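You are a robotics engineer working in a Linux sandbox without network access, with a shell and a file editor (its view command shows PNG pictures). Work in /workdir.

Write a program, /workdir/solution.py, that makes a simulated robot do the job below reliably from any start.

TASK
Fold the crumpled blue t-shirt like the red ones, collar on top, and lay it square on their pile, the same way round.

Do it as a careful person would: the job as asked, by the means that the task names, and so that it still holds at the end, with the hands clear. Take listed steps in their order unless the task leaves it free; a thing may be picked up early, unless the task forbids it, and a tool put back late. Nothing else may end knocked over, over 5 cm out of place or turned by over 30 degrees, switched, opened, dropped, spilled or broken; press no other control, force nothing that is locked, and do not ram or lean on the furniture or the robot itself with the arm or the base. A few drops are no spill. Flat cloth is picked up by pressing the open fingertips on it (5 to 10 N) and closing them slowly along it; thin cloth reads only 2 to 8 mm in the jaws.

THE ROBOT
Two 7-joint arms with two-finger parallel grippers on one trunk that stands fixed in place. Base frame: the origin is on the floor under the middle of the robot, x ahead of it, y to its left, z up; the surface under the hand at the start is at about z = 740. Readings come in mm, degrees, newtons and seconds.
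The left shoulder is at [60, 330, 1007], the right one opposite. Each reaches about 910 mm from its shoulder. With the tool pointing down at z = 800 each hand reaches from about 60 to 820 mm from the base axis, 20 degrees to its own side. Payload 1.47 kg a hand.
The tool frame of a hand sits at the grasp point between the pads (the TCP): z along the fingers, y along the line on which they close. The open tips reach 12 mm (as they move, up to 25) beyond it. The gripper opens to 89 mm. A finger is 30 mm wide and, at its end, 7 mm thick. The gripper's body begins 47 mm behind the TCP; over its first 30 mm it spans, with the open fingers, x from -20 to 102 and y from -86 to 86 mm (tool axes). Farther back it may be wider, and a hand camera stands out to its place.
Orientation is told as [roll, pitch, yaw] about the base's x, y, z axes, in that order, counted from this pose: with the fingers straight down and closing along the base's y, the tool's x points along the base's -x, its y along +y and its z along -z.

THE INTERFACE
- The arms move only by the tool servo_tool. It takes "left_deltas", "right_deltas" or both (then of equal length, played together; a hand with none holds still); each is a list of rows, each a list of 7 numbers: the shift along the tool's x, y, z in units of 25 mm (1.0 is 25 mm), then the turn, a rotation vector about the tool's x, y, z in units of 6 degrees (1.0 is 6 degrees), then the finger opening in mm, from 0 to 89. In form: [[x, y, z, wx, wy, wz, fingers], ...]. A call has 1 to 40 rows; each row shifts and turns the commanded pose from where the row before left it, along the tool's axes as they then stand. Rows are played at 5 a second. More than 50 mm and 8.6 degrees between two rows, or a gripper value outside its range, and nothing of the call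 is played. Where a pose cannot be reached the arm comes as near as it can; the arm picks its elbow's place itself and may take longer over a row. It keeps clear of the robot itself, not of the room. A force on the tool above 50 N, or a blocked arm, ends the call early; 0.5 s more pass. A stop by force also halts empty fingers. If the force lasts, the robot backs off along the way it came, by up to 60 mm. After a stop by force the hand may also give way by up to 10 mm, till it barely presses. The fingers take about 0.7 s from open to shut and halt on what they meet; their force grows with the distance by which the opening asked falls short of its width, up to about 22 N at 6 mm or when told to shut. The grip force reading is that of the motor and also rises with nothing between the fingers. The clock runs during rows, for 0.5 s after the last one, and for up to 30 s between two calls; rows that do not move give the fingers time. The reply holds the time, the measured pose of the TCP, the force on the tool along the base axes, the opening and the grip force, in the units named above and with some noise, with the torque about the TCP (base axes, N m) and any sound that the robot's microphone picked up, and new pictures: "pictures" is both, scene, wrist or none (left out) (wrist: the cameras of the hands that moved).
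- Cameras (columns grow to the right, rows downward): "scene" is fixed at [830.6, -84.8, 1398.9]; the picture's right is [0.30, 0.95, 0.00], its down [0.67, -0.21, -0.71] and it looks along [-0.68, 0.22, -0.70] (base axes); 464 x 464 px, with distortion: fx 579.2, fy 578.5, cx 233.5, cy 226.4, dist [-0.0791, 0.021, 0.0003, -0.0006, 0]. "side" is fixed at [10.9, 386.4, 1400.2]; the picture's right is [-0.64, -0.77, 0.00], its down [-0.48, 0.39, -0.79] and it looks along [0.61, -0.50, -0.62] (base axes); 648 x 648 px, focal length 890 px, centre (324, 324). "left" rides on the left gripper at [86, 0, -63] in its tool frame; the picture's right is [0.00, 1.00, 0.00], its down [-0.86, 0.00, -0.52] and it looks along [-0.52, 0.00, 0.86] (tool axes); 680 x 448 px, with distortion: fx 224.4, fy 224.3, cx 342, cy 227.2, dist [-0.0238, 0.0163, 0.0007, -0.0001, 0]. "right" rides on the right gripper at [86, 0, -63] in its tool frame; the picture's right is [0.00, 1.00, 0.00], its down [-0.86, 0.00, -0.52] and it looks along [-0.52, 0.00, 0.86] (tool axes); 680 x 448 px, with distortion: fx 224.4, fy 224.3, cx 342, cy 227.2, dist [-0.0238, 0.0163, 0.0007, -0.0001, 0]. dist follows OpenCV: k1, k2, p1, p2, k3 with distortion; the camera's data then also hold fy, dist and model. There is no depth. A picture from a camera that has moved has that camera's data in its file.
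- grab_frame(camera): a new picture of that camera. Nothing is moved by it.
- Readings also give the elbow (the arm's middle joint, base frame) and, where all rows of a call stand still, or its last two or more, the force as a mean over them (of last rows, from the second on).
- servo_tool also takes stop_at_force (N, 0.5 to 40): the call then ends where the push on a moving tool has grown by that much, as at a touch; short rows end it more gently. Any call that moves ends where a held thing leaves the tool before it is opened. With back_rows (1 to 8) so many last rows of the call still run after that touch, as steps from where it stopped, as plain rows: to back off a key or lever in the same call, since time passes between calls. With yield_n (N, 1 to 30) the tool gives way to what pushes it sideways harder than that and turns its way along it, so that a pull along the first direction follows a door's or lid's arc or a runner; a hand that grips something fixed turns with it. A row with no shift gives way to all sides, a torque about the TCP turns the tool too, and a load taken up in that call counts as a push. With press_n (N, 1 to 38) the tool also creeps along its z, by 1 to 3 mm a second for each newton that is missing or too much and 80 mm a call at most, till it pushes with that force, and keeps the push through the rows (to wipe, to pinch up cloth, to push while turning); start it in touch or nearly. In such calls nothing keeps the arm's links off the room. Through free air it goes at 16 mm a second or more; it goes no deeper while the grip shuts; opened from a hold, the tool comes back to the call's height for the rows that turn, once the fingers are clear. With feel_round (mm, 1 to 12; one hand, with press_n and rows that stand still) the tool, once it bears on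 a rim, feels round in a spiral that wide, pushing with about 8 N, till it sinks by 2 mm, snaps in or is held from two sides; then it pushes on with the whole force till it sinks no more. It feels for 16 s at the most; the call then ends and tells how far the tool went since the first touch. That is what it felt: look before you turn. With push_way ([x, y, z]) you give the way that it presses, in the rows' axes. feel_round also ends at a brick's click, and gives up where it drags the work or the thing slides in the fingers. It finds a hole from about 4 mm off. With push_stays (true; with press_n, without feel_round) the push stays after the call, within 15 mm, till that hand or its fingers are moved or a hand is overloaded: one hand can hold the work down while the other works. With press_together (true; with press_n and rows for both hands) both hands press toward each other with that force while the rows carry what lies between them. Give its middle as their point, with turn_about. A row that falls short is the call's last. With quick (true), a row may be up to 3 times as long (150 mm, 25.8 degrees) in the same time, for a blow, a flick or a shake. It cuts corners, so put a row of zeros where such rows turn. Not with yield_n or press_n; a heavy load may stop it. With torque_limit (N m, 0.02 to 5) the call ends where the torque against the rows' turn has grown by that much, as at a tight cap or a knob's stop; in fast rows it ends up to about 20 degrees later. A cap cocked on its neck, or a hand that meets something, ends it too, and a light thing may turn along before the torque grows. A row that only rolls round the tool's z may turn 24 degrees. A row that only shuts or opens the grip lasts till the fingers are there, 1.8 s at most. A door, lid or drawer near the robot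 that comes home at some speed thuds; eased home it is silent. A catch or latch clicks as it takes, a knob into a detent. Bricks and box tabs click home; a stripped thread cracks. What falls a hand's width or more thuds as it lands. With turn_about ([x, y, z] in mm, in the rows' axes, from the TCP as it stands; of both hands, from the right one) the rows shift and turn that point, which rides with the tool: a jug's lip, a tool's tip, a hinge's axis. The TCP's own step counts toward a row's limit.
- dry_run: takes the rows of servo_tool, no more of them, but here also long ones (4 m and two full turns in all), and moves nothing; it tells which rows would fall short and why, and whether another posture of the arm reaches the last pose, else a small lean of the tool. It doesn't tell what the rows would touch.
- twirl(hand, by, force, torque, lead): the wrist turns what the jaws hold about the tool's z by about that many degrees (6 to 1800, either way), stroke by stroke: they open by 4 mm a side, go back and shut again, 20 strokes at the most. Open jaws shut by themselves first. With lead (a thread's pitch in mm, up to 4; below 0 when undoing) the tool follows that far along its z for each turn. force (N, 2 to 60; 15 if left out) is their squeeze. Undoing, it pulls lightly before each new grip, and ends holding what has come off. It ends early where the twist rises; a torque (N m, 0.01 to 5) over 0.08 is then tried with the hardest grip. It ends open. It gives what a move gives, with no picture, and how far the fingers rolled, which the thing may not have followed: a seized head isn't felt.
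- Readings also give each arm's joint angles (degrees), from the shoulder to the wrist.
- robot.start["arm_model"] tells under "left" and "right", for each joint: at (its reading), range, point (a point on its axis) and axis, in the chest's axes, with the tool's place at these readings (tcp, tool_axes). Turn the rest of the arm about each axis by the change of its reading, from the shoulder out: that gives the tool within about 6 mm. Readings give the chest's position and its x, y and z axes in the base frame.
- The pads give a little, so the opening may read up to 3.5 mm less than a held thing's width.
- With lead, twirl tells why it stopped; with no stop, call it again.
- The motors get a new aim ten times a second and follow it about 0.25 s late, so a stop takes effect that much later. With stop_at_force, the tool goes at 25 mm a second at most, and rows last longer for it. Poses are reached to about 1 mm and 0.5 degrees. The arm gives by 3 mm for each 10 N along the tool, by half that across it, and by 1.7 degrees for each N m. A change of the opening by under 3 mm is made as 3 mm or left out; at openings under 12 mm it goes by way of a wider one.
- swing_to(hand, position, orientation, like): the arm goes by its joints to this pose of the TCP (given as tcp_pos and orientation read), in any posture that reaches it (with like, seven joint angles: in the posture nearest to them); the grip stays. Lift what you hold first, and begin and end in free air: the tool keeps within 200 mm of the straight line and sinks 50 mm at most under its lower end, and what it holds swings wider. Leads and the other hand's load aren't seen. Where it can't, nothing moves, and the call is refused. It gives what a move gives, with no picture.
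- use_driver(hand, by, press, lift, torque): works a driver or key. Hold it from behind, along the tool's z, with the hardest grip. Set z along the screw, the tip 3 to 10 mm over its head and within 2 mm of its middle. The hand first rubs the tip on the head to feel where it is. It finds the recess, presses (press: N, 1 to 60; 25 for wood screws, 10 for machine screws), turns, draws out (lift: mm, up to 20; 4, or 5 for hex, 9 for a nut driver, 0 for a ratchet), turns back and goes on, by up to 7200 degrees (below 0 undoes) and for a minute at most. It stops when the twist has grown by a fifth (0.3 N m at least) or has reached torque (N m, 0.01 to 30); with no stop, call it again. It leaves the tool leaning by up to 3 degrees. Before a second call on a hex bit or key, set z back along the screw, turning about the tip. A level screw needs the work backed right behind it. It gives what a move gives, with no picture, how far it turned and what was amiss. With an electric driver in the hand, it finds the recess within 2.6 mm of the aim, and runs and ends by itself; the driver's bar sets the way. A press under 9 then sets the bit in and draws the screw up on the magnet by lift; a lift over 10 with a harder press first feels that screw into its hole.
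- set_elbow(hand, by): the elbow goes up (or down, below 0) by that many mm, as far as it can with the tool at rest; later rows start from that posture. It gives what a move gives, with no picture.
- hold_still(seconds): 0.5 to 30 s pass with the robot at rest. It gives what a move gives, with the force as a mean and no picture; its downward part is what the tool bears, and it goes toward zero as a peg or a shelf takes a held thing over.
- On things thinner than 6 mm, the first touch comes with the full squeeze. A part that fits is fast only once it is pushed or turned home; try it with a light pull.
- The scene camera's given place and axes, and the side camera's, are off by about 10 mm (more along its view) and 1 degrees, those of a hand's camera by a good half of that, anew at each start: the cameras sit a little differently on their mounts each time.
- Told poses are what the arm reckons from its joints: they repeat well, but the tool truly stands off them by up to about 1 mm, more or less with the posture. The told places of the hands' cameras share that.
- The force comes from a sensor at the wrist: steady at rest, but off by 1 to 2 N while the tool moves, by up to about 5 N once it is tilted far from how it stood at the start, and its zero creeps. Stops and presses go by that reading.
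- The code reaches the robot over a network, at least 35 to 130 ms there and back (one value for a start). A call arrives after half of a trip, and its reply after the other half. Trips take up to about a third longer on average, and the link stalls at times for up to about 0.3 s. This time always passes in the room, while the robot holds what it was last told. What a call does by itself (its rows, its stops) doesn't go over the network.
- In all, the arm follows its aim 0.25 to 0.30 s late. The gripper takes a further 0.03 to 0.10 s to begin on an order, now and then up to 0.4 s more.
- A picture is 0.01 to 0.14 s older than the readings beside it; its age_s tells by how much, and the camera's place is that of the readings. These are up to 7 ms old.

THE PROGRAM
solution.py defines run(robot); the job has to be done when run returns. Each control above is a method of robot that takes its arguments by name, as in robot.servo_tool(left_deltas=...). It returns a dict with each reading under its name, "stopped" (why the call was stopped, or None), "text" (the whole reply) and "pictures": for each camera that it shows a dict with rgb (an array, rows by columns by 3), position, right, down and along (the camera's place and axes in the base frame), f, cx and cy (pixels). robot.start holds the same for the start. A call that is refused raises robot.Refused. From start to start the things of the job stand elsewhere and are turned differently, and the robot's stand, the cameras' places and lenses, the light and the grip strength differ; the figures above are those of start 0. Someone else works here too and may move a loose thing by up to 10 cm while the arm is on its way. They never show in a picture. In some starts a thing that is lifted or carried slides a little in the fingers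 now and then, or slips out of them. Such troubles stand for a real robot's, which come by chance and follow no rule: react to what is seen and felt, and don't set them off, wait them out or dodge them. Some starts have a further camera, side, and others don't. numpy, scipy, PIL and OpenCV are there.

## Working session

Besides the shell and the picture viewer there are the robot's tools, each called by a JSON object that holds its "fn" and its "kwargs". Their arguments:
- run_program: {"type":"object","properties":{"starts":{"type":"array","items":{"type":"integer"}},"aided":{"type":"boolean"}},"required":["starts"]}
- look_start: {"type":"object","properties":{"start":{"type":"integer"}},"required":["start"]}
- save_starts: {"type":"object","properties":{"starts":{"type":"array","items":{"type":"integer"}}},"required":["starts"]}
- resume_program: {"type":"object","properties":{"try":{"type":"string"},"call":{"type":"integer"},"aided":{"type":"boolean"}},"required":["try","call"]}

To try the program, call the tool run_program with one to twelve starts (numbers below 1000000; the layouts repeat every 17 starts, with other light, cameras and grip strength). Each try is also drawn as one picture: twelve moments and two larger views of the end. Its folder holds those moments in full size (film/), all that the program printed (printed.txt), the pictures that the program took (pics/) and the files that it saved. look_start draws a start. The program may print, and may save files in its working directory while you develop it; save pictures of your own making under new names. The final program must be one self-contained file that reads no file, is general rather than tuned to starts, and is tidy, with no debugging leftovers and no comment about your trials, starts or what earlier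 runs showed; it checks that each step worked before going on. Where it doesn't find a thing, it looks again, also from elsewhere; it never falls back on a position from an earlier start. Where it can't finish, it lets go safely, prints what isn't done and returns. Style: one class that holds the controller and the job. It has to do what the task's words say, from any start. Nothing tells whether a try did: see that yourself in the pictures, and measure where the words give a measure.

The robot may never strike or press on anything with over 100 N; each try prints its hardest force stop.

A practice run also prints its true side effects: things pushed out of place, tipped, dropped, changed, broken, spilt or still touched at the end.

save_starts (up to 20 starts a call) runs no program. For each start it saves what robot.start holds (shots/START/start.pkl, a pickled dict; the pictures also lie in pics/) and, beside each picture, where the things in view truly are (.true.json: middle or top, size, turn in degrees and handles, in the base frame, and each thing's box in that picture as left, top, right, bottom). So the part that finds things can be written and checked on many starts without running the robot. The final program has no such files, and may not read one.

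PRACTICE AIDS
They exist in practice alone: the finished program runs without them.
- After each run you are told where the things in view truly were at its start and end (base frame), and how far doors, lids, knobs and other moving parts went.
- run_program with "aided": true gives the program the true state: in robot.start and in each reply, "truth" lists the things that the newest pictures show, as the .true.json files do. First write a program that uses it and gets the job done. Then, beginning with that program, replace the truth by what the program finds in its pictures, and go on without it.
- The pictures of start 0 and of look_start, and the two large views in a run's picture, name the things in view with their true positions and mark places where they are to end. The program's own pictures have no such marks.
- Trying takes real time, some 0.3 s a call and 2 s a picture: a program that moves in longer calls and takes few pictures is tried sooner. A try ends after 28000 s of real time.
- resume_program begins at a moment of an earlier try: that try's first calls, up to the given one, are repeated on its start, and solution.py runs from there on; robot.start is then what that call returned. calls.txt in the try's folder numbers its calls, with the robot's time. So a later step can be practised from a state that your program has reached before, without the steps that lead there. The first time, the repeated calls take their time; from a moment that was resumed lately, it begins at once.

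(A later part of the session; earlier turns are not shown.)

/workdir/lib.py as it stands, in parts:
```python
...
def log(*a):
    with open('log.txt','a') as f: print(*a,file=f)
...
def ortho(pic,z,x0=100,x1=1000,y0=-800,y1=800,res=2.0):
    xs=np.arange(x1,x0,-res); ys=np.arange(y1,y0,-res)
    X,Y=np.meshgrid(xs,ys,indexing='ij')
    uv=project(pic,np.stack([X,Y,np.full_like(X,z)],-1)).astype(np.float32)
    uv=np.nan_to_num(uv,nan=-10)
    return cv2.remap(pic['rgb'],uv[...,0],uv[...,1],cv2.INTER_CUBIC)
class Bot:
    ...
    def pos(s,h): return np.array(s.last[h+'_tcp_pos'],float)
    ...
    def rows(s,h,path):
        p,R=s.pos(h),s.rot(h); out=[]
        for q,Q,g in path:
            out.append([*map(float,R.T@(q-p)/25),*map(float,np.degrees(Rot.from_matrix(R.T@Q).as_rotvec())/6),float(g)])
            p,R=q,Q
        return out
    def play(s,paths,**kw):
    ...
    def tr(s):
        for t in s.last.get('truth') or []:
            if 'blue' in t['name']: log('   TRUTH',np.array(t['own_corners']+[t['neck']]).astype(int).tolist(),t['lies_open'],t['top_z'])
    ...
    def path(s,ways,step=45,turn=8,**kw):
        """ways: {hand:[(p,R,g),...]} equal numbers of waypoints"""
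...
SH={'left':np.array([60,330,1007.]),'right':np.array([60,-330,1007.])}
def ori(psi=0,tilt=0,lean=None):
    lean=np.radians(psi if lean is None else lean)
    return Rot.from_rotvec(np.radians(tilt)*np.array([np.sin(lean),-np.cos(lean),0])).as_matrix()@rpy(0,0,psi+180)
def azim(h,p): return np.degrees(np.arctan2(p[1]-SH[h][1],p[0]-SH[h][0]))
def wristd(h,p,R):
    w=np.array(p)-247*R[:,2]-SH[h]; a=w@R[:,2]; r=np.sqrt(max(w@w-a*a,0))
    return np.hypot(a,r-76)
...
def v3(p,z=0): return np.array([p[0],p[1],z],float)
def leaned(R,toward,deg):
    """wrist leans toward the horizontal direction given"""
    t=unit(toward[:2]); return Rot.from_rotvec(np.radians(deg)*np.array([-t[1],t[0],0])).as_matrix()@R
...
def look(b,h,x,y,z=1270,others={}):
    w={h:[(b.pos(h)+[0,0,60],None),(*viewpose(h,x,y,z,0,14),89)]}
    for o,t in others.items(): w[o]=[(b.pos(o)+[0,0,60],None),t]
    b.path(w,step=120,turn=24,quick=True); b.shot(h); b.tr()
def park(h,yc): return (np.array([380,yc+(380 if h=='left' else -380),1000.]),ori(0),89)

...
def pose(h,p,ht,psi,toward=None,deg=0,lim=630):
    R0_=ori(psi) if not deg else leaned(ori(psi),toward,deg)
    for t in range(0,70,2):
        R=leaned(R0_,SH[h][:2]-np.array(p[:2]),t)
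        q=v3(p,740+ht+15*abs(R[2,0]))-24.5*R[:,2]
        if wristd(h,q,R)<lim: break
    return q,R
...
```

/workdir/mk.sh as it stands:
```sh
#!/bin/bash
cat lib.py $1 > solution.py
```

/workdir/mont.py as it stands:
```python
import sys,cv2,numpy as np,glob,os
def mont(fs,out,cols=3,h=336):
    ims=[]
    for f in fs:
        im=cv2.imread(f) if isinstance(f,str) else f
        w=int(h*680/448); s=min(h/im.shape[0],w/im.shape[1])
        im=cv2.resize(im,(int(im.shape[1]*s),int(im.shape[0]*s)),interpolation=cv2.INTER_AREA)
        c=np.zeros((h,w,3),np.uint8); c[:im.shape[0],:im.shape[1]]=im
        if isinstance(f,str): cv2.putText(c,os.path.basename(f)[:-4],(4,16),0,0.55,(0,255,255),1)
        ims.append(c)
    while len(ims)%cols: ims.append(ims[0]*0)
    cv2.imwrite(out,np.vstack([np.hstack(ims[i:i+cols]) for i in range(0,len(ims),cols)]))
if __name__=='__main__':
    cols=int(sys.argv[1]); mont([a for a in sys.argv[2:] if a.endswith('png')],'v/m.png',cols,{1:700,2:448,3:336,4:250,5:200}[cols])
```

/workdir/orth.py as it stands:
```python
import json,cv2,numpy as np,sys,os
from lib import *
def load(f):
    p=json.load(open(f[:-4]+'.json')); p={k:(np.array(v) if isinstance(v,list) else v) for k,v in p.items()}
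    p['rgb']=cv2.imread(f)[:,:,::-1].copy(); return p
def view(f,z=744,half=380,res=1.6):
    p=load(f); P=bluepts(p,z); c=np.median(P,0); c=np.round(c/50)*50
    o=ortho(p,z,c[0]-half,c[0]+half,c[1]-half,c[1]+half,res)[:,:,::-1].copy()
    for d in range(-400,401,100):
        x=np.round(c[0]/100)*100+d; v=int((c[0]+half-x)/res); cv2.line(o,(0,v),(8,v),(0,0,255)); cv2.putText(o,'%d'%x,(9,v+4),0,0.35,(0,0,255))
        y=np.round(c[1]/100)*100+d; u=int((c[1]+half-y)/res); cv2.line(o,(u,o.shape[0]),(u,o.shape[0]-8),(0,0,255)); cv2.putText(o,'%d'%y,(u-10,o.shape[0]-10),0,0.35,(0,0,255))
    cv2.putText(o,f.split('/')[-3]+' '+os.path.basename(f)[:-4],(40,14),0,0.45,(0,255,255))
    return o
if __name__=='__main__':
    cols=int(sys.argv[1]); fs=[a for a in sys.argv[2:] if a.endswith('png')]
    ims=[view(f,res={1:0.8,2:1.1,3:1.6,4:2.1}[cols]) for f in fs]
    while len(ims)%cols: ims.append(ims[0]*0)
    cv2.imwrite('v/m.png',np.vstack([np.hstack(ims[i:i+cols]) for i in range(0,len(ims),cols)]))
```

```bash
cd /workdir; P=runs/010_start16/pics; python3 mont.py 3 $P/073_left.png $P/073_right.png $P/075_left.png $P/075_right.png $P/076_scene.png $P/077_left.png $P/077_right.png $P/078_left.png $P/080_right.png
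```

```text
(no output)
```

View /workdir/v/m.png

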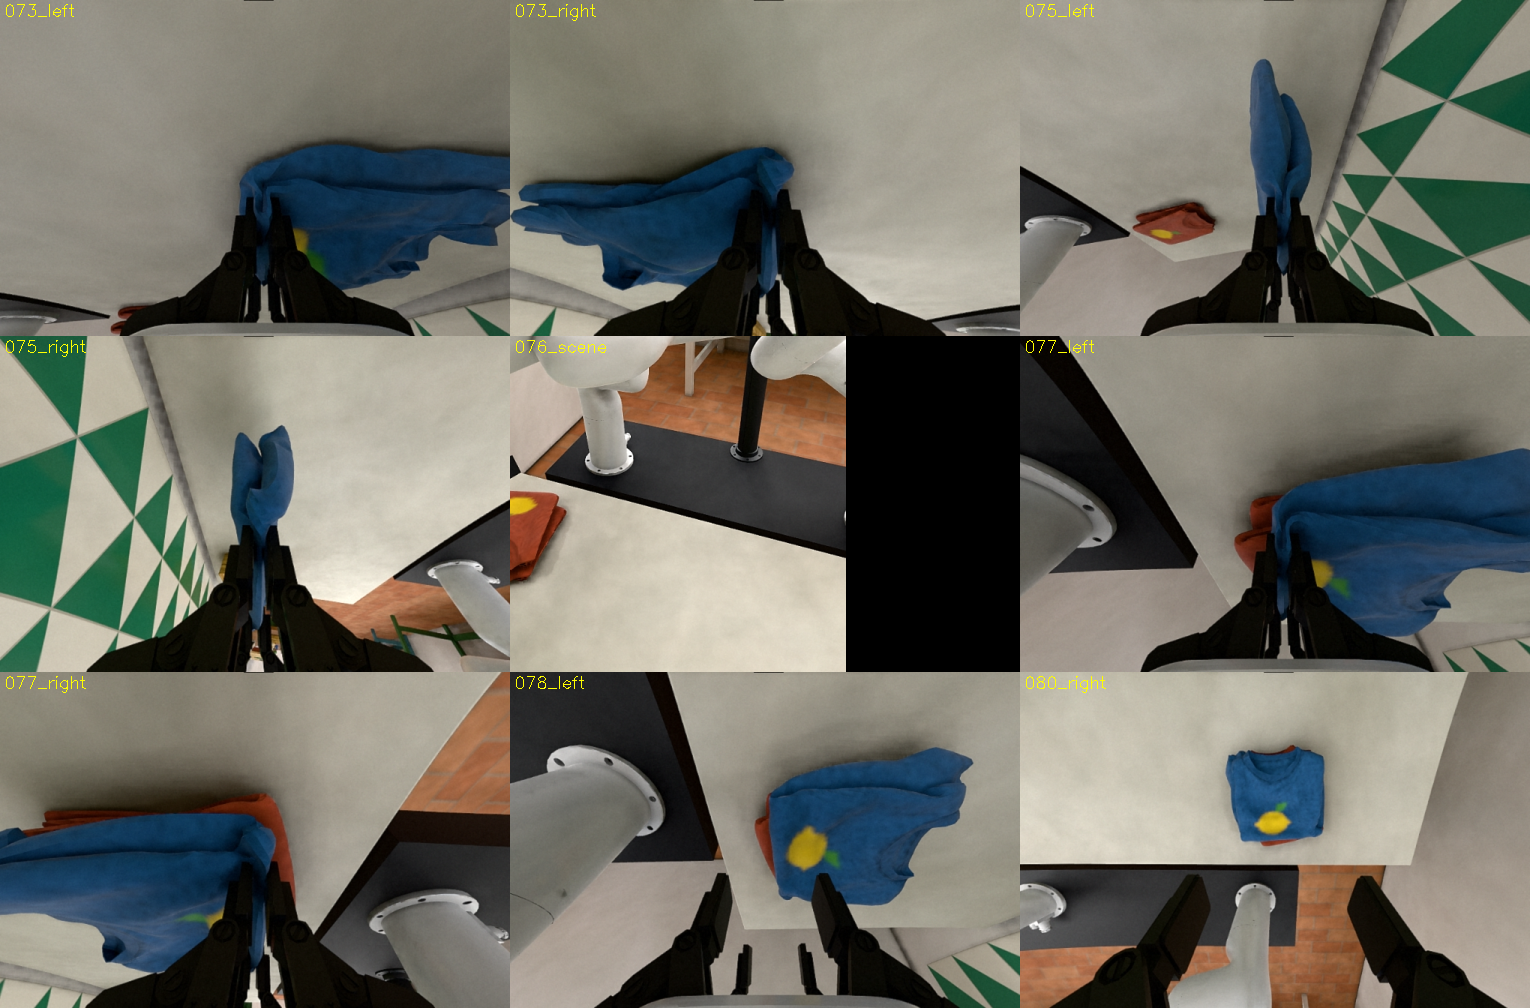

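```bash
cd /workdir; python3 - <<'E'
from orth import *
p=load('runs/010_start16/pics/080_right.png')
o=ortho(p,795,200,560,-580,-220,0.4)[:,:,::-1].copy()
n=o.shape[0]; cv2.rectangle(o,(int(n/2-94.5/.4),int(n/2-114.5/.4)),(int(n/2+94.5/.4),int(n/2+114.5/.4)),(0,255,0),1)
cv2.imwrite('v/m.png',o)
E
```

```text
(no output)
```

View /workdir/v/m.png

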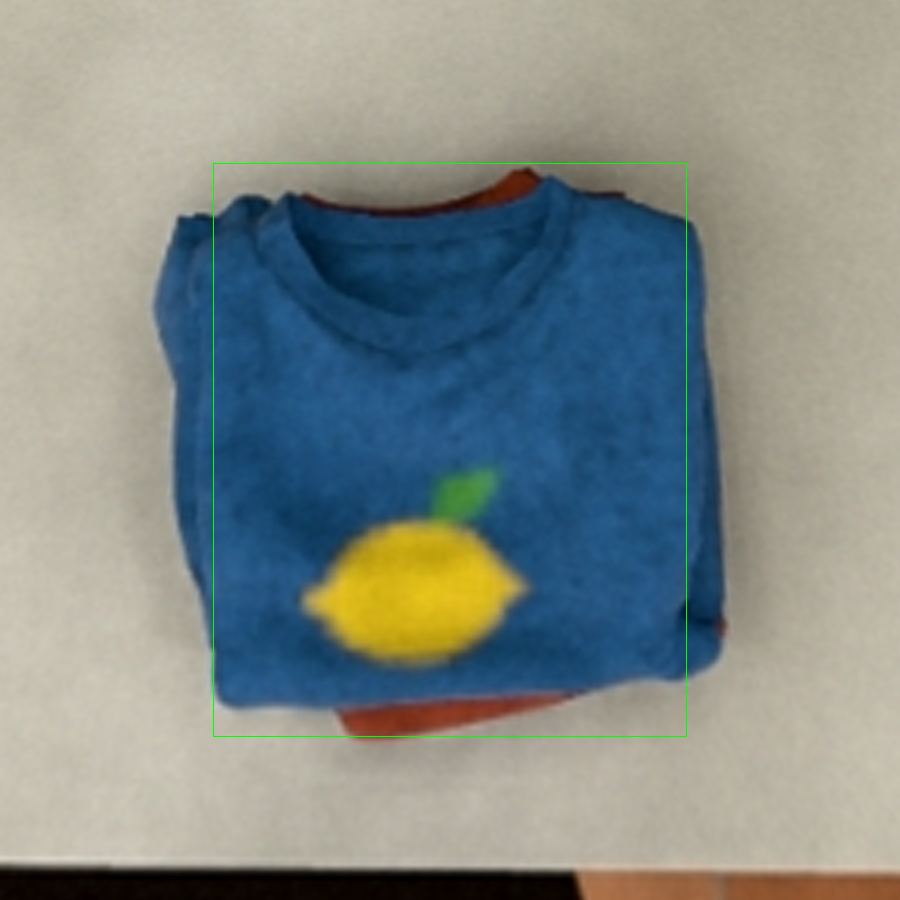

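```bash
cd /workdir; for k in 0 1 2 5 8 11 15 16; do ls runs/005_start$k/pics/*left.png | xargs -n1 basename | tr '\n' ' '; echo; done; python3 orth.py 4 $(for k in 0 1 2 5 8 11 15 16; do ls runs/005_start$k/pics/*left.png | tail -1; done)
```

```text
000_left.png 002_left.png 004_left.png 006_left.png 009_left.png 013_left.png 016_left.png 017_left.png 020_left.png 024_left.png 
000_left.png 002_left.png 005_left.png 006_left.png 009_left.png 014_left.png 017_left.png 018_left.png 021_left.png 025_left.png 
000_left.png 002_left.png 005_left.png 006_left.png 009_left.png 012_left.png 
000_left.png 002_left.png 005_left.png 006_left.png 009_left.png 014_left.png 
000_left.png 002_left.png 005_left.png 006_left.png 009_left.png 013_left.png 015_left.png 017_left.png 020_left.png 024_left.png 
000_left.png 002_left.png 005_left.png 006_left.png 009_left.png 014_left.png 017_left.png 018_left.png 021_left.png 025_left.png 
000_left.png 002_left.png 005_left.png 006_left.png 009_left.png 014_left.png 017_left.png 018_left.png 021_left.png 025_left.png 
000_left.png 002_left.png 005_left.png 006_left.png 009_left.png 012_left.png 015_left.png 016_left.png 019_left.png 023_left.png 
```

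View /workdir/v/m.png

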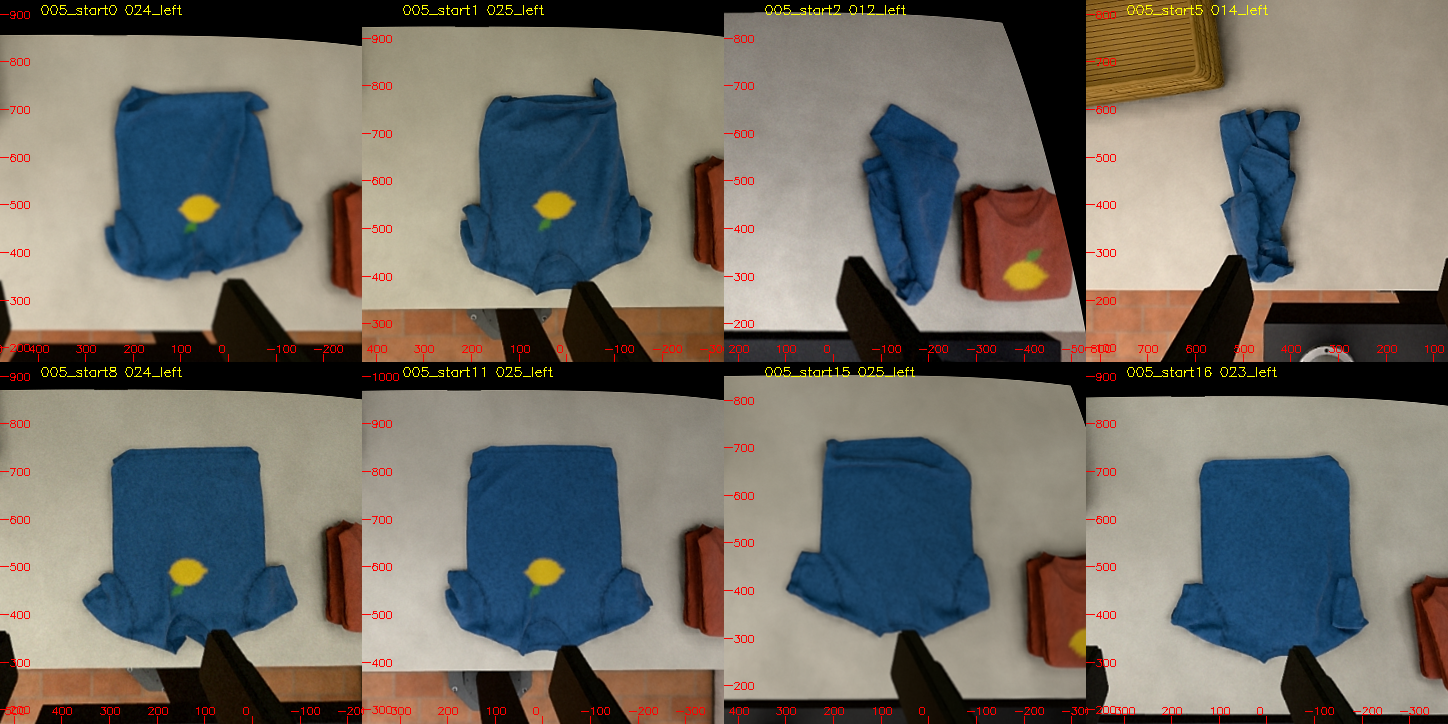

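```bash
cd /workdir; python3 orth.py 4 runs/005_start0/pics/013_left.png runs/005_start1/pics/014_left.png runs/005_start8/pics/013_left.png runs/005_start11/pics/014_left.png runs/005_start15/pics/014_left.png runs/005_start16/pics/012_left.png runs/005_start0/pics/002_left.png runs/005_start5/pics/002_left.png; for k in 0 15 16; do echo $k; cut -c1-150 runs/005_start$k/log.txt | sed -n 3,22p; done
```

```text
0
left [473.33909379 237.72979465] [-0.36043844  0.932783  ]
right [631.92635267  27.35486321] [ 0.76987935 -0.63818946]
3 t=4.9 real=12 l 481,221,853 o-0,1,111 F1,-0,0 w50.2| r 617,38,852 o0,0,140 F0,0,1 w50.2| 
4 t=6.3 real=46 l 479,221,777 o0,-0,111 F0,0,0 w50.2| r 618,39,776 o0,0,140 F0,0,-0 w50.2| 
5 t=13.6 real=288 l 481,222,767 o-0,0,111 F-1,0,6 w4.6| r 620,39,768 o-0,0,140 F-0,-0,6 w6.1| 
6 t=17.4 real=353 l 630,217,1196 o-10,9,119 F-1,-6,-0 w4.6| r 629,-48,1197 o12,18,-118 F1,7,-0 w6.1| 
   TRUTH [[611, -47, 903], [636, 126, 852], [669, 169, 1035], [629, -49, 1157], [636, 206, 1160]] 0.11 1200.0
7 t=18.6 real=368 l 630,215,1197 o-10,9,118 F-1,-5,0 w4.6| r 629,-49,1197 o12,18,-118 F1,6,-0 w6.1| stopped in row 1 (right hand): the force on the to
   TRUTH [[613, -52, 903], [636, 128, 850], [667, 171, 1033], [630, -49, 1158], [636, 204, 1161]] 0.11 1201.0
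8 t=22.4 real=413 l 294,213,786 o-0,-0,121 F-0,-4,1 w4.6| r 295,-43,785 o0,0,-120 F1,4,-0 w6.1| 
   TRUTH [[525, -70, 745], [585, 131, 747], [415, 178, 764], [287, -48, 749], [296, 202, 754]] 0.5 789.0
9 t=23.9 real=427 l 294,212,786 o-0,0,121 F0,-0,0 w44.5| r 295,-43,785 o1,0,-120 F0,0,-0 w45.2| 
10 t=26.4 real=442 l 463,253,1106 o-0,22,180 F-0,0,0 w88.9| r 466,-86,1106 o0,22,180 F-0,0,-0 w88.5| 
   TRUTH [[524, -71, 744], [584, 131, 747], [414, 178, 764], [283, -53, 754], [298, 177, 762]] 0.56 786.0
11 t=29.2 real=444 l 565,121,854 o-0,0,-151 F0,-0,0 w50.2| r 513,-52,854 o-0,-0,-62 F0,0,0 w49.8| 
12 t=30.6 real=452 l 564,120,770 o0,0,-152 F0,-0,0 w50.2| r 513,-51,771 o-0,0,-61 F0,0,0 w49.8| 
13 t=37.3 real=728 l 565,120,769 o0,0,-152 F-1,0,7 w7.6| r 515,-50,768 o0,0,-62 F0,1,6 w4.2| 
14 t=41.7 real=896 l 352,194,1227 o0,-0,120 F0,-0,-0 w3.4| r 352,-24,1226 o-0,-0,-120 F0,0,-0 w4.2| 
   TRUTH [[337, -48, 1214], [361, 175, 1211], [423, 216, 898], [375, -61, 892], [351, 123, 815]] 0.17 1222.0
15 t=44.0 real=965 l 351,224,1227 o0,-0,120 F0,-2,-0 w3.4| r 351,-54,1226 o-0,-0,-120 F-0,2,-0 w4.2| stopped in row 2 (right hand): the force on the t
15
left [401.77769907 242.22805077] [-0.42397485  0.90567396]
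right [571.66719764  48.95722422] [ 0.80480291 -0.59354215]
3 t=5.6 real=12 l 410,224,855 o-0,0,115 F-0,-0,0 w50.0| r 557,58,853 o0,0,144 F-0,0,-0 w50.0| 
4 t=7.8 real=63 l 410,226,778 o-0,0,115 F-0,-0,0 w50.0| r 556,61,777 o0,-0,143 F-0,0,-0 w50.0| 
5 t=18.6 real=366 l 411,225,767 o-0,0,115 F1,1,6 w5.4| r 557,61,767 o-0,0,143 F-1,-1,7 w7.5| 
6 t=22.4 real=414 l 630,222,1195 o-10,9,119 F-0,-4,-1 w5.4| r 631,-52,1196 o12,18,-118 F0,4,-0 w7.5| 
   TRUTH [[609, -114, 920], [640, 119, 823], [664, 199, 1013], [633, -60, 1166], [639, 176, 1158]] 0.12 1202.0
7 t=23.7 real=434 l 630,239,1195 o-11,9,119 F-0,0,0 w0.0| r 631,-67,1195 o13,18,-118 F-0,0,-1 w7.1| stopped in row 1 (left hand): the held thing left 
   TRUTH [[675, 16, 939], [680, -221, 778], [607, -202, 765], [634, -75, 1165], [642, -81, 953]] 0.14 1201.0
8 t=26.9 real=525 l 630,234,1201 o-11,9,119 F-0,0,-0 w0.0| r 630,-63,1200 o13,18,-118 F-0,0,-1 w7.1| 
   TRUTH [[699, -97, 932], [672, -147, 764], [585, -115, 753], [633, -71, 1171], [646, -75, 962]] 0.12 1206.0
9 t=30.7 real=678 l 289,233,784 o0,0,120 F-0,-0,-0 w0.0| r 289,-62,787 o0,0,-120 F-0,0,0 w7.1| 
   TRUTH [[503, 19, 759], [625, -127, 742], [483, -90, 741], [282, -74, 760], [464, -74, 766]] 0.36 787.0
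10 t=31.9 real=728 l 290,233,784 o0,0,120 F-0,0,-0 w44.9| r 289,-62,787 o-0,-0,-120 F-0,0,-0 w45.2| 
11 t=34.4 real=798 l 464,254,1108 o-0,22,-180 F-0,0,0 w88.7| r 464,-86,1107 o-0,22,180 F-0,0,-0 w88.7| 
   TRUTH [[492, 34, 752], [625, -127, 742], [483, -90, 741], [279, -71, 753], [465, -74, 766]] 0.38 787.0
12 t=36.1 real=801 l 489,12,854 o-0,-0,174 F1,-1,1 w50.0| r 603,-123,856 o-0,0,-95 F-0,1,1 w50.0| 
13 t=37.3 real=823 l 490,13,771 o0,0,175 F0,0,0 w50.0| r 602,-127,770 o0,-0,-96 F-0,0,-0 w50.0| 
14 t=43.9 real=1058 l 491,11,767 o0,0,175 F1,-1,6 w3.1| r 604,-126,769 o0,-0,-96 F0,0,6 w6.8| 
15 t=47.4 real=1157 l 348,192,1226 o0,0,120 F1,-12,0 w3.1| r 349,-21,1228 o-1,0,-120 F-0,12,-0 w3.7| 
16
left [446.35122046  86.14947077] [-0.06163558  0.99809872]
right [ 529.62740016 -156.02964146] [ 0.53361413 -0.84572806]
3 t=6.1 real=14 l 447,67,853 o0,0,93 F0,-0,0 w50.1| r 521,-142,855 o-0,0,122 F0,0,-0 w50.1| 
4 t=8.1 real=82 l 448,68,779 o-0,-0,93 F0,-0,0 w50.1| r 520,-140,778 o0,0,122 F-0,-0,0 w50.1| 
5 t=15.8 real=339 l 450,68,767 o-1,0,94 F1,0,6 w7.2| r 521,-140,768 o-0,0,122 F-1,-1,6 w6.9| 
6 t=20.2 real=406 l 632,139,1195 o-12,13,119 F0,-0,0 w0.0| r 631,-138,1197 o12,13,-119 F0,-0,0 w6.0| stopped in row 18 (left hand): the held thing lef
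   TRUTH [[742, -235, 948], [590, -453, 873], [579, -293, 774], [627, -157, 1165], [659, -248, 991]] 0.19 1196.0
7 t=27.3 real=525 l 632,300,1195 o-12,13,119 F0,-0,-0 w0.0| r 630,-298,1198 o12,13,-119 F0,0,-0 w6.0| 
   TRUTH [[647, -233, 932], [655, -393, 758], [554, -302, 753], [627, -316, 1165], [647, -324, 965]] 0.14 1196.0
8 t=31.0 real=718 l 290,295,785 o-0,-0,120 F0,-0,0 w0.0| r 290,-294,785 o0,0,-120 F1,0,1 w6.0| 
   TRUTH [[518, -181, 744], [670, -369, 751], [504, -274, 741], [285, -316, 758], [471, -281, 770]] 0.34 810.0
9 t=32.2 real=775 l 290,294,785 o-0,-0,120 F0,-0,0 w45.3| r 291,-294,785 o0,0,-120 F-1,0,0 w44.7| 
10 t=34.8 real=861 l 464,171,1110 o0,22,-180 F0,-0,-0 w88.8| r 465,-172,1108 o-0,22,180 F0,-0,0 w88.8| 
   TRUTH [[515, -182, 744], [670, -369, 751], [504, -274, 741], [301, -318, 750], [474, -285, 768]] 0.35 811.0
11 t=37.5 real=866 l 513,-202,853 o-0,2,166 F0,-0,-0 w49.5| r 649,-365,857 o0,-0,-95 F0,-0,0 w50.1| 
12 t=39.5 real=908 l 513,-205,772 o0,0,175 F0,-0,0 w49.5| r 647,-368,769 o0,-0,-95 F0,0,0 w50.1| 
13 t=46.3 real=1108 l 514,-207,767 o0,0,175 F-0,-1,6 w2.4| r 648,-368,768 o0,-0,-96 F-1,0,6 w6.9| 
14 t=50.0 real=1263 l 351,108,1228 o-0,-1,120 F0,-0,-0 w2.4| r 351,-113,1228 o-0,-0,-120 F0,-1,-0 w3.9| 
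   TRUTH [[352, 107, 1204], [354, -118, 1196], [260, -115, 897], [280, 175, 883], [298, -47, 822]] 0.21 1230.0
15 t=52.0 real=1322 l 351,132,1227 o-0,-0,120 F-0,-2,-0 w2.4| r 351,-136,1228 o-0,-0,-120 F-0,1,-0 w3.9| stopped in row 2 (right hand): the force on t
```

View /workdir/v/m.png

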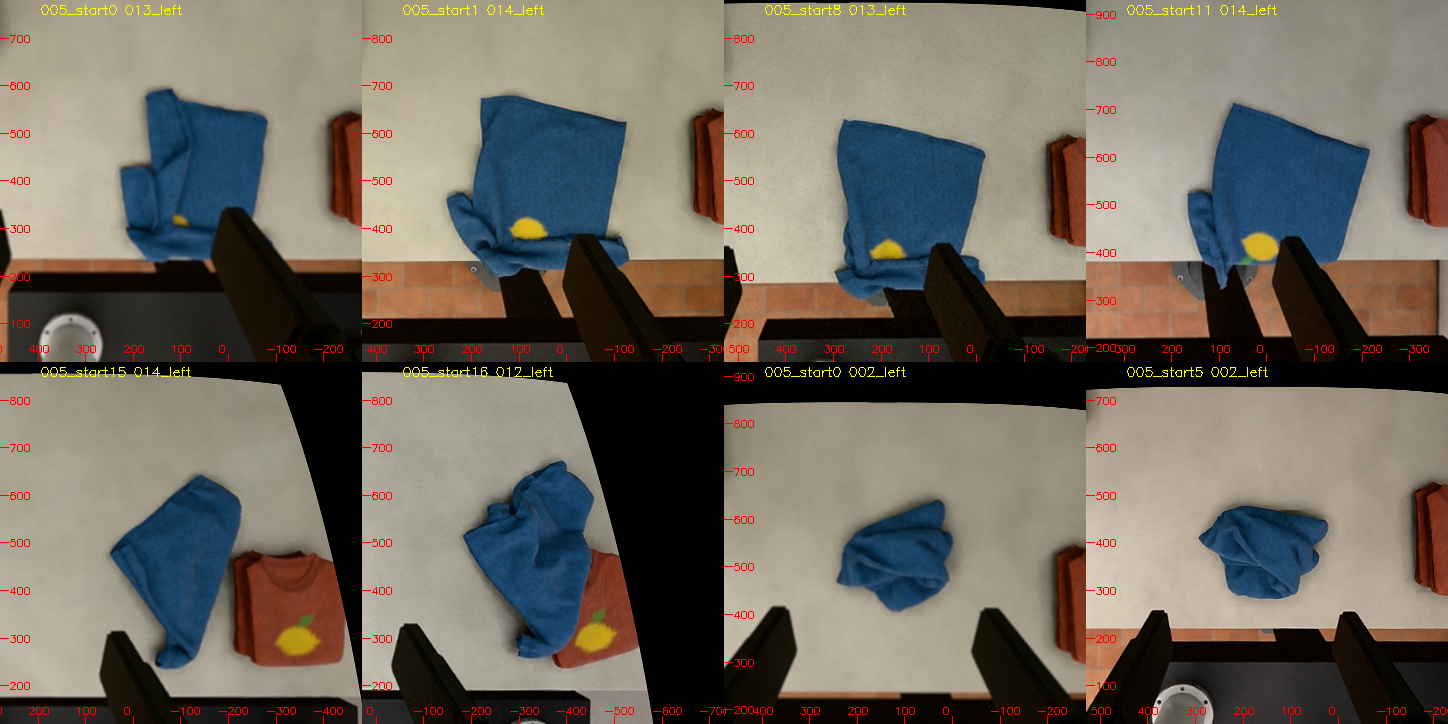

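```bash
cd /workdir; cat > e9.py <<'E'
HS=(('left',1),('right',-1))
def sp(h,sg,p,ht,roll,pitch=0,lim=632):
    for t in range(0,80,2):
        R=leaned(leaned(ori(0,pitch),[0,sg],roll),SH[h][:2]-np.array(p[:2]),t)
        q=v3(p,740+ht+15*abs(R[2,0]))-24.5*R[:,2]
        if wristd(h,q,R)<lim: break
    return q,R
def run(robot):
    b=Bot(robot); yc=-25
    for L,Rr in(((380,0),(660,0)),((380,250),(660,250)),((380,-120),(660,-120)),((680,0),(380,0)),((680,-100),(380,-100)),((680,100),(380,100)),((680,-40),(380,40))):
        pl=pose('left',L,30,azim('left',L)); pr=pose('right',Rr,30,azim('right',Rr))
        r=robot.dry_run(left_deltas=b.rows('left',[(*pose('left',(L[0],max(L[1],Rr[1])+200),250,0),0),(*pl,0)]),right_deltas=b.rows('right',[(*pose('right',(Rr[0],min(L[1],Rr[1])-200),250,0),0),(*pr,0)])); log(L,Rr,r['text'][:250])
    E={'left':np.array([722,80.]),'right':np.array([722,-99.])}; dep=28; w=52; ro=18
    A={};rows={}
    for h,sg in HS:
        out=np.array([0,sg]); c0=E[h]-out*(dep-w/2); d=v3(-out*w/2)
        q0,R=sp(h,sg,c0,3,ro,8); dz=w/2*abs(R[2,1])
        A[h]=[(q0+[0,sg*60,150],R,w),(q0+[0,0,80],R,w)]
        rows[h]=[(q0+[0,0,40],R,w),(q0+[0,0,dz+8],R,w),(q0+[0,0,dz],R,w),(q0+[0,0,dz],R,w)]+[(q0+d*min(1,(k+1)/4)+[0,0,dz*max(0,1-k/4)],R,w*max(0,1-k/4)) for k in range(5)]
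    b.path(A,step=100,turn=22,quick=True,pictures='wrist')
    b.play(rows,pictures='wrist'); log(b.last['text'])
    if min(b.last[h+'_gripper_width'] for h,_ in HS)<2: return
    U=(80+99)/2-dep
    P=lambda h,sg,c,ht,g=0,ro=35:(*sp(h,sg,c+[0,sg*U],ht,ro,8),g)
    g=np.array([722,-10.])
    b.path({h:[P(h,sg,g+[-10,0],60),P(h,sg,g+[-70,0],170),P(h,sg,g+[-130,0],270)] for h,sg in HS},step=35,pictures='both'); b.tr()
    pc=np.array([380,-400.])
    b.path({h:[P(h,sg,pc+[-110,0],270)] for h,sg in HS},step=40,pictures='both'); b.tr()
    b.path({h:[P(h,sg,pc+[-95,0],215),P(h,sg,pc+[-10,0],135),P(h,sg,pc+[62,0],58)] for h,sg in HS},step=30,pictures='both')
    b.path({h:[(b.pos(h)+[0,sg*s,dz],None,g) for s,dz,g in((2,0,24),(4,0,24),(35,8,24),(60,60,30))] for h,sg in HS},step=30,pictures='both')
    look(b,'right',400,-395,1200,{'left':park('left',yc)})
E
./mk.sh e9.py
```

```text
(no output)
```

{"fn": "resume_program", "kwargs": {"try": "009_start16", "call": 47, "aided": true}}

```text
start 16: the program ran to its end; ended at 146 s after 15 calls; force stops 0; side effects: none; picture: runs/011_start16/film.png
truly, at the start (base frame, mm): blue t-shirt middle [457.0, -44.0, 766.0], its own corners (two of the hem, then the upper outer ends) [[474.0, -53.0, 741.0], [450.0, 9.0, 741.0], [434.0, 48.0, 745.0], [510.0, -128.0, 741.0]], the middle of its top edge [476.0, 69.0, 741.0], 24% lying open; folded red t-shirt middle [375.0, -395.0, 771.0], turned -89.0 degrees; folded red t-shirt middle [385.0, -390.0, 750.0], turned -91.0 degrees
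truly, at the end (base frame, mm): blue t-shirt middle [374.0, -411.0, 797.0], its own corners (two of the hem, then the upper outer ends) [[458.0, -375.0, 790.0], [458.0, -433.0, 796.0], [410.0, -448.0, 804.0], [365.0, -452.0, 807.0]], the middle of its top edge [476.0, -415.0, 788.0], 26% lying open; folded red t-shirt middle [372.0, -408.0, 771.0], turned -75.0 degrees; folded red t-shirt middle [388.0, -393.0, 750.0], turned -83.0 degrees
```

```bash
cd /workdir; cut -c1-320 runs/011_start16/log.txt; ls runs/011_start16/pics/*.png | xargs -n1 basename | tr '\n' ' '
```

```text
(380, 0) (660, 0) every row is in reach
(380, 250) (660, 250) every row is in reach
(380, -120) (660, -120) every row is in reach
(680, 0) (380, 0) every row is in reach
(680, -100) (380, -100) every row is in reach
(680, 100) (380, 100) every row is in reach
(680, -40) (380, 40) every row is in reach
1 t=127.2 real=6 l 722,88,851 o18,7,-177 F1,0,1 w51.9| r 721,-108,851 o-18,8,177 F0,-2,2 w51.9| 
2 t=129.7 real=24 l 718,56,772 o19,8,-178 F-1,0,7 w7.5| r 718,-73,772 o-19,8,178 F0,-1,8 w6.3| 
clock: 129.7
left_tcp_pos: [717.7, 55.5, 771.5]
left_orientation: [18.8, 8.1, -177.7]
left_wrist_force: [-0.6, 0.0, 7.3]
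left_wrist_torque: [-0.04, 0.03, -0.01]
left_gripper_width: 7.5
left_grip_force: 10.0
left_joint angles: [-7.5, 60.9, 39.6, 75.8, -27.5, 40.0, 31.3]
left_elbow: [337.9, 332.9, 1114.1]
right_tcp_pos: [718.2, -72.9, 772.1]
right_orientation: [-18.6, 7.9, 177.7]
right_wrist_force: [0.2, -1.3, 7.9]
right_wrist_torque: [0.17, 0.01, 0.04]
right_gripper_width: 6.3
right_grip_force: 15.6
right_joint angles: [18.3, 51.5, -0.2, 77.6, 23.8, 39.4, 2.3]
right_elbow: [309.0, -248.0, 1148.1]
left joints allow a turn about the tool's z of: [220.0, -180.0]
right joints allow a turn about the tool's z of: [190.0, -210.0]
chest position: [-0.2, -0.1, 1007.0]
chest axes: [[1.0, 0.0, 0.0003], [0.0, 1.0, 0.0], [-0.0003, 0.0, 1.0]]
3 t=133.3 real=61 l 590,66,1027 o35,6,-175 F-0,-0,-0 w6.9| r 589,-86,1024 o-35,6,176 F0,-1,0 w5.7| 
   TRUTH [[611, 19, 985], [611, -42, 992], [563, -57, 997], [538, -63, 966], [628, -22, 983]] 0.15 1021.0
4 t=137.3 real=96 l 265,-324,1031 o35,6,-175 F0,-0,-0 w6.9| r 267,-474,1033 o-35,6,175 F-0,-0,-0 w5.7| 
   TRUTH [[287, -371, 988], [288, -430, 999], [240, -445, 1005], [215, -453, 975], [305, -411, 987]] 0.14 1031.0
5 t=140.8 real=128 l 439,-325,820 o35,7,-175 F0,-0,0 w6.9| r 438,-477,820 o-35,6,175 F-0,-1,1 w5.7| 
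6 t=143.4 real=148 l 439,-265,880 o35,7,-176 F0,-0,0 w29.7| r 438,-536,879 o-35,6,175 F-0,-1,0 w29.7| 
7 t=145.8 real=151 l 381,354,1002 o0,0,-180 F0,-1,0 w88.5| r 331,-395,1118 o0,14,180 F-0,-1,1 w88.5| 
   TRUTH [[458, -375, 790], [458, -433, 796], [410, -448, 804], [365, -452, 807], [476, -415, 788]] 0.26 826.0
069_right.png 077_left.png 077_right.png 078_left.png 078_right.png 079_left.png 079_right.png 079_scene.png 080_left.png 080_right.png 080_scene.png 081_left.png 081_right.png 081_scene.png 082_left.png 082_right.png 082_scene.png 084_right.png 
```

```bash
cd /workdir; P=runs/011_start16/pics; python3 - <<'E'
from orth import *
p=load('runs/011_start16/pics/084_right.png')
o=ortho(p,795,200,560,-580,-220,0.8)[:,:,::-1].copy()
n=o.shape[0]; cv2.rectangle(o,(int(n/2-94.5/.8),int(n/2-114.5/.8)),(int(n/2+94.5/.8),int(n/2+114.5/.8)),(0,255,0),1)
cv2.imwrite('v/o.png',o)
E
python3 mont.py 3 $P/077_left.png $P/078_left.png $P/079_left.png $P/079_right.png $P/080_left.png $P/080_right.png $P/081_left.png $P/082_left.png v/o.png
```

```text
(no output)
```

View /workdir/v/m.png

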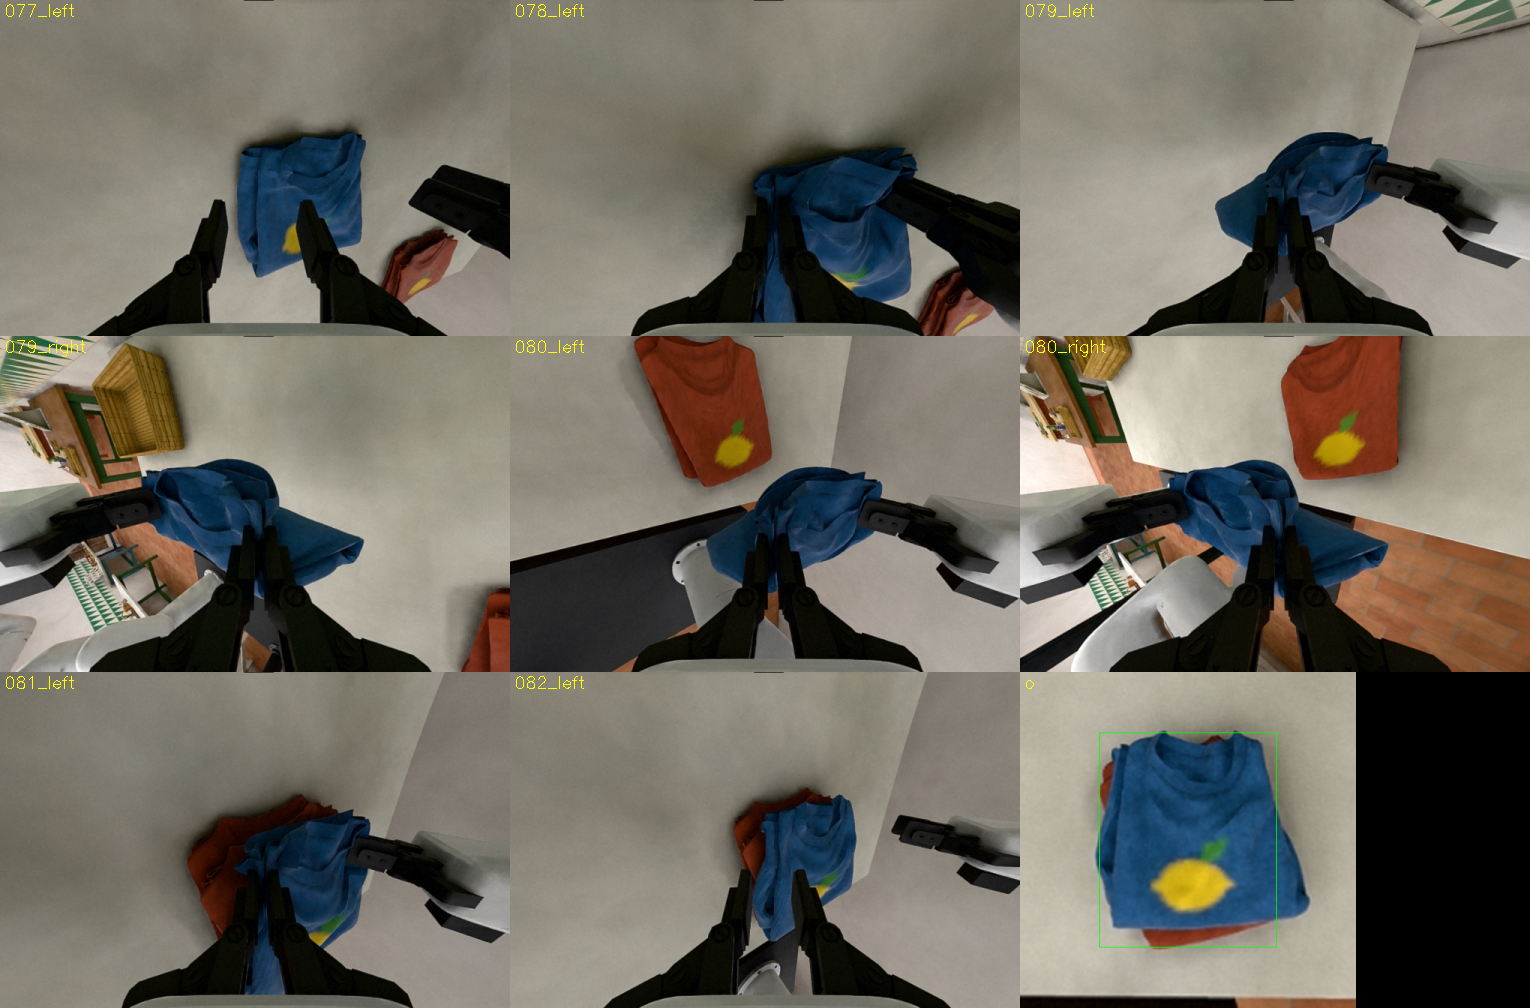

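```bash
cd /workdir; python3 - <<'E'
import cv2,numpy as np
ims=[]
for k in (0,3,6,9,12,14):
    row=[]
    for h in('left','right'):
        im=cv2.imread(f'shots/{k}/pics/000_{h}.png')[250:448,150:530]
        row.append(cv2.resize(im,None,fx=1.3,fy=1.3,interpolation=cv2.INTER_CUBIC))
    ims+=row
cv2.imwrite('v/m.png',np.vstack([np.hstack(ims[i:i+3]) for i in range(0,12,3)]))
E
```

```text
(no output)
```

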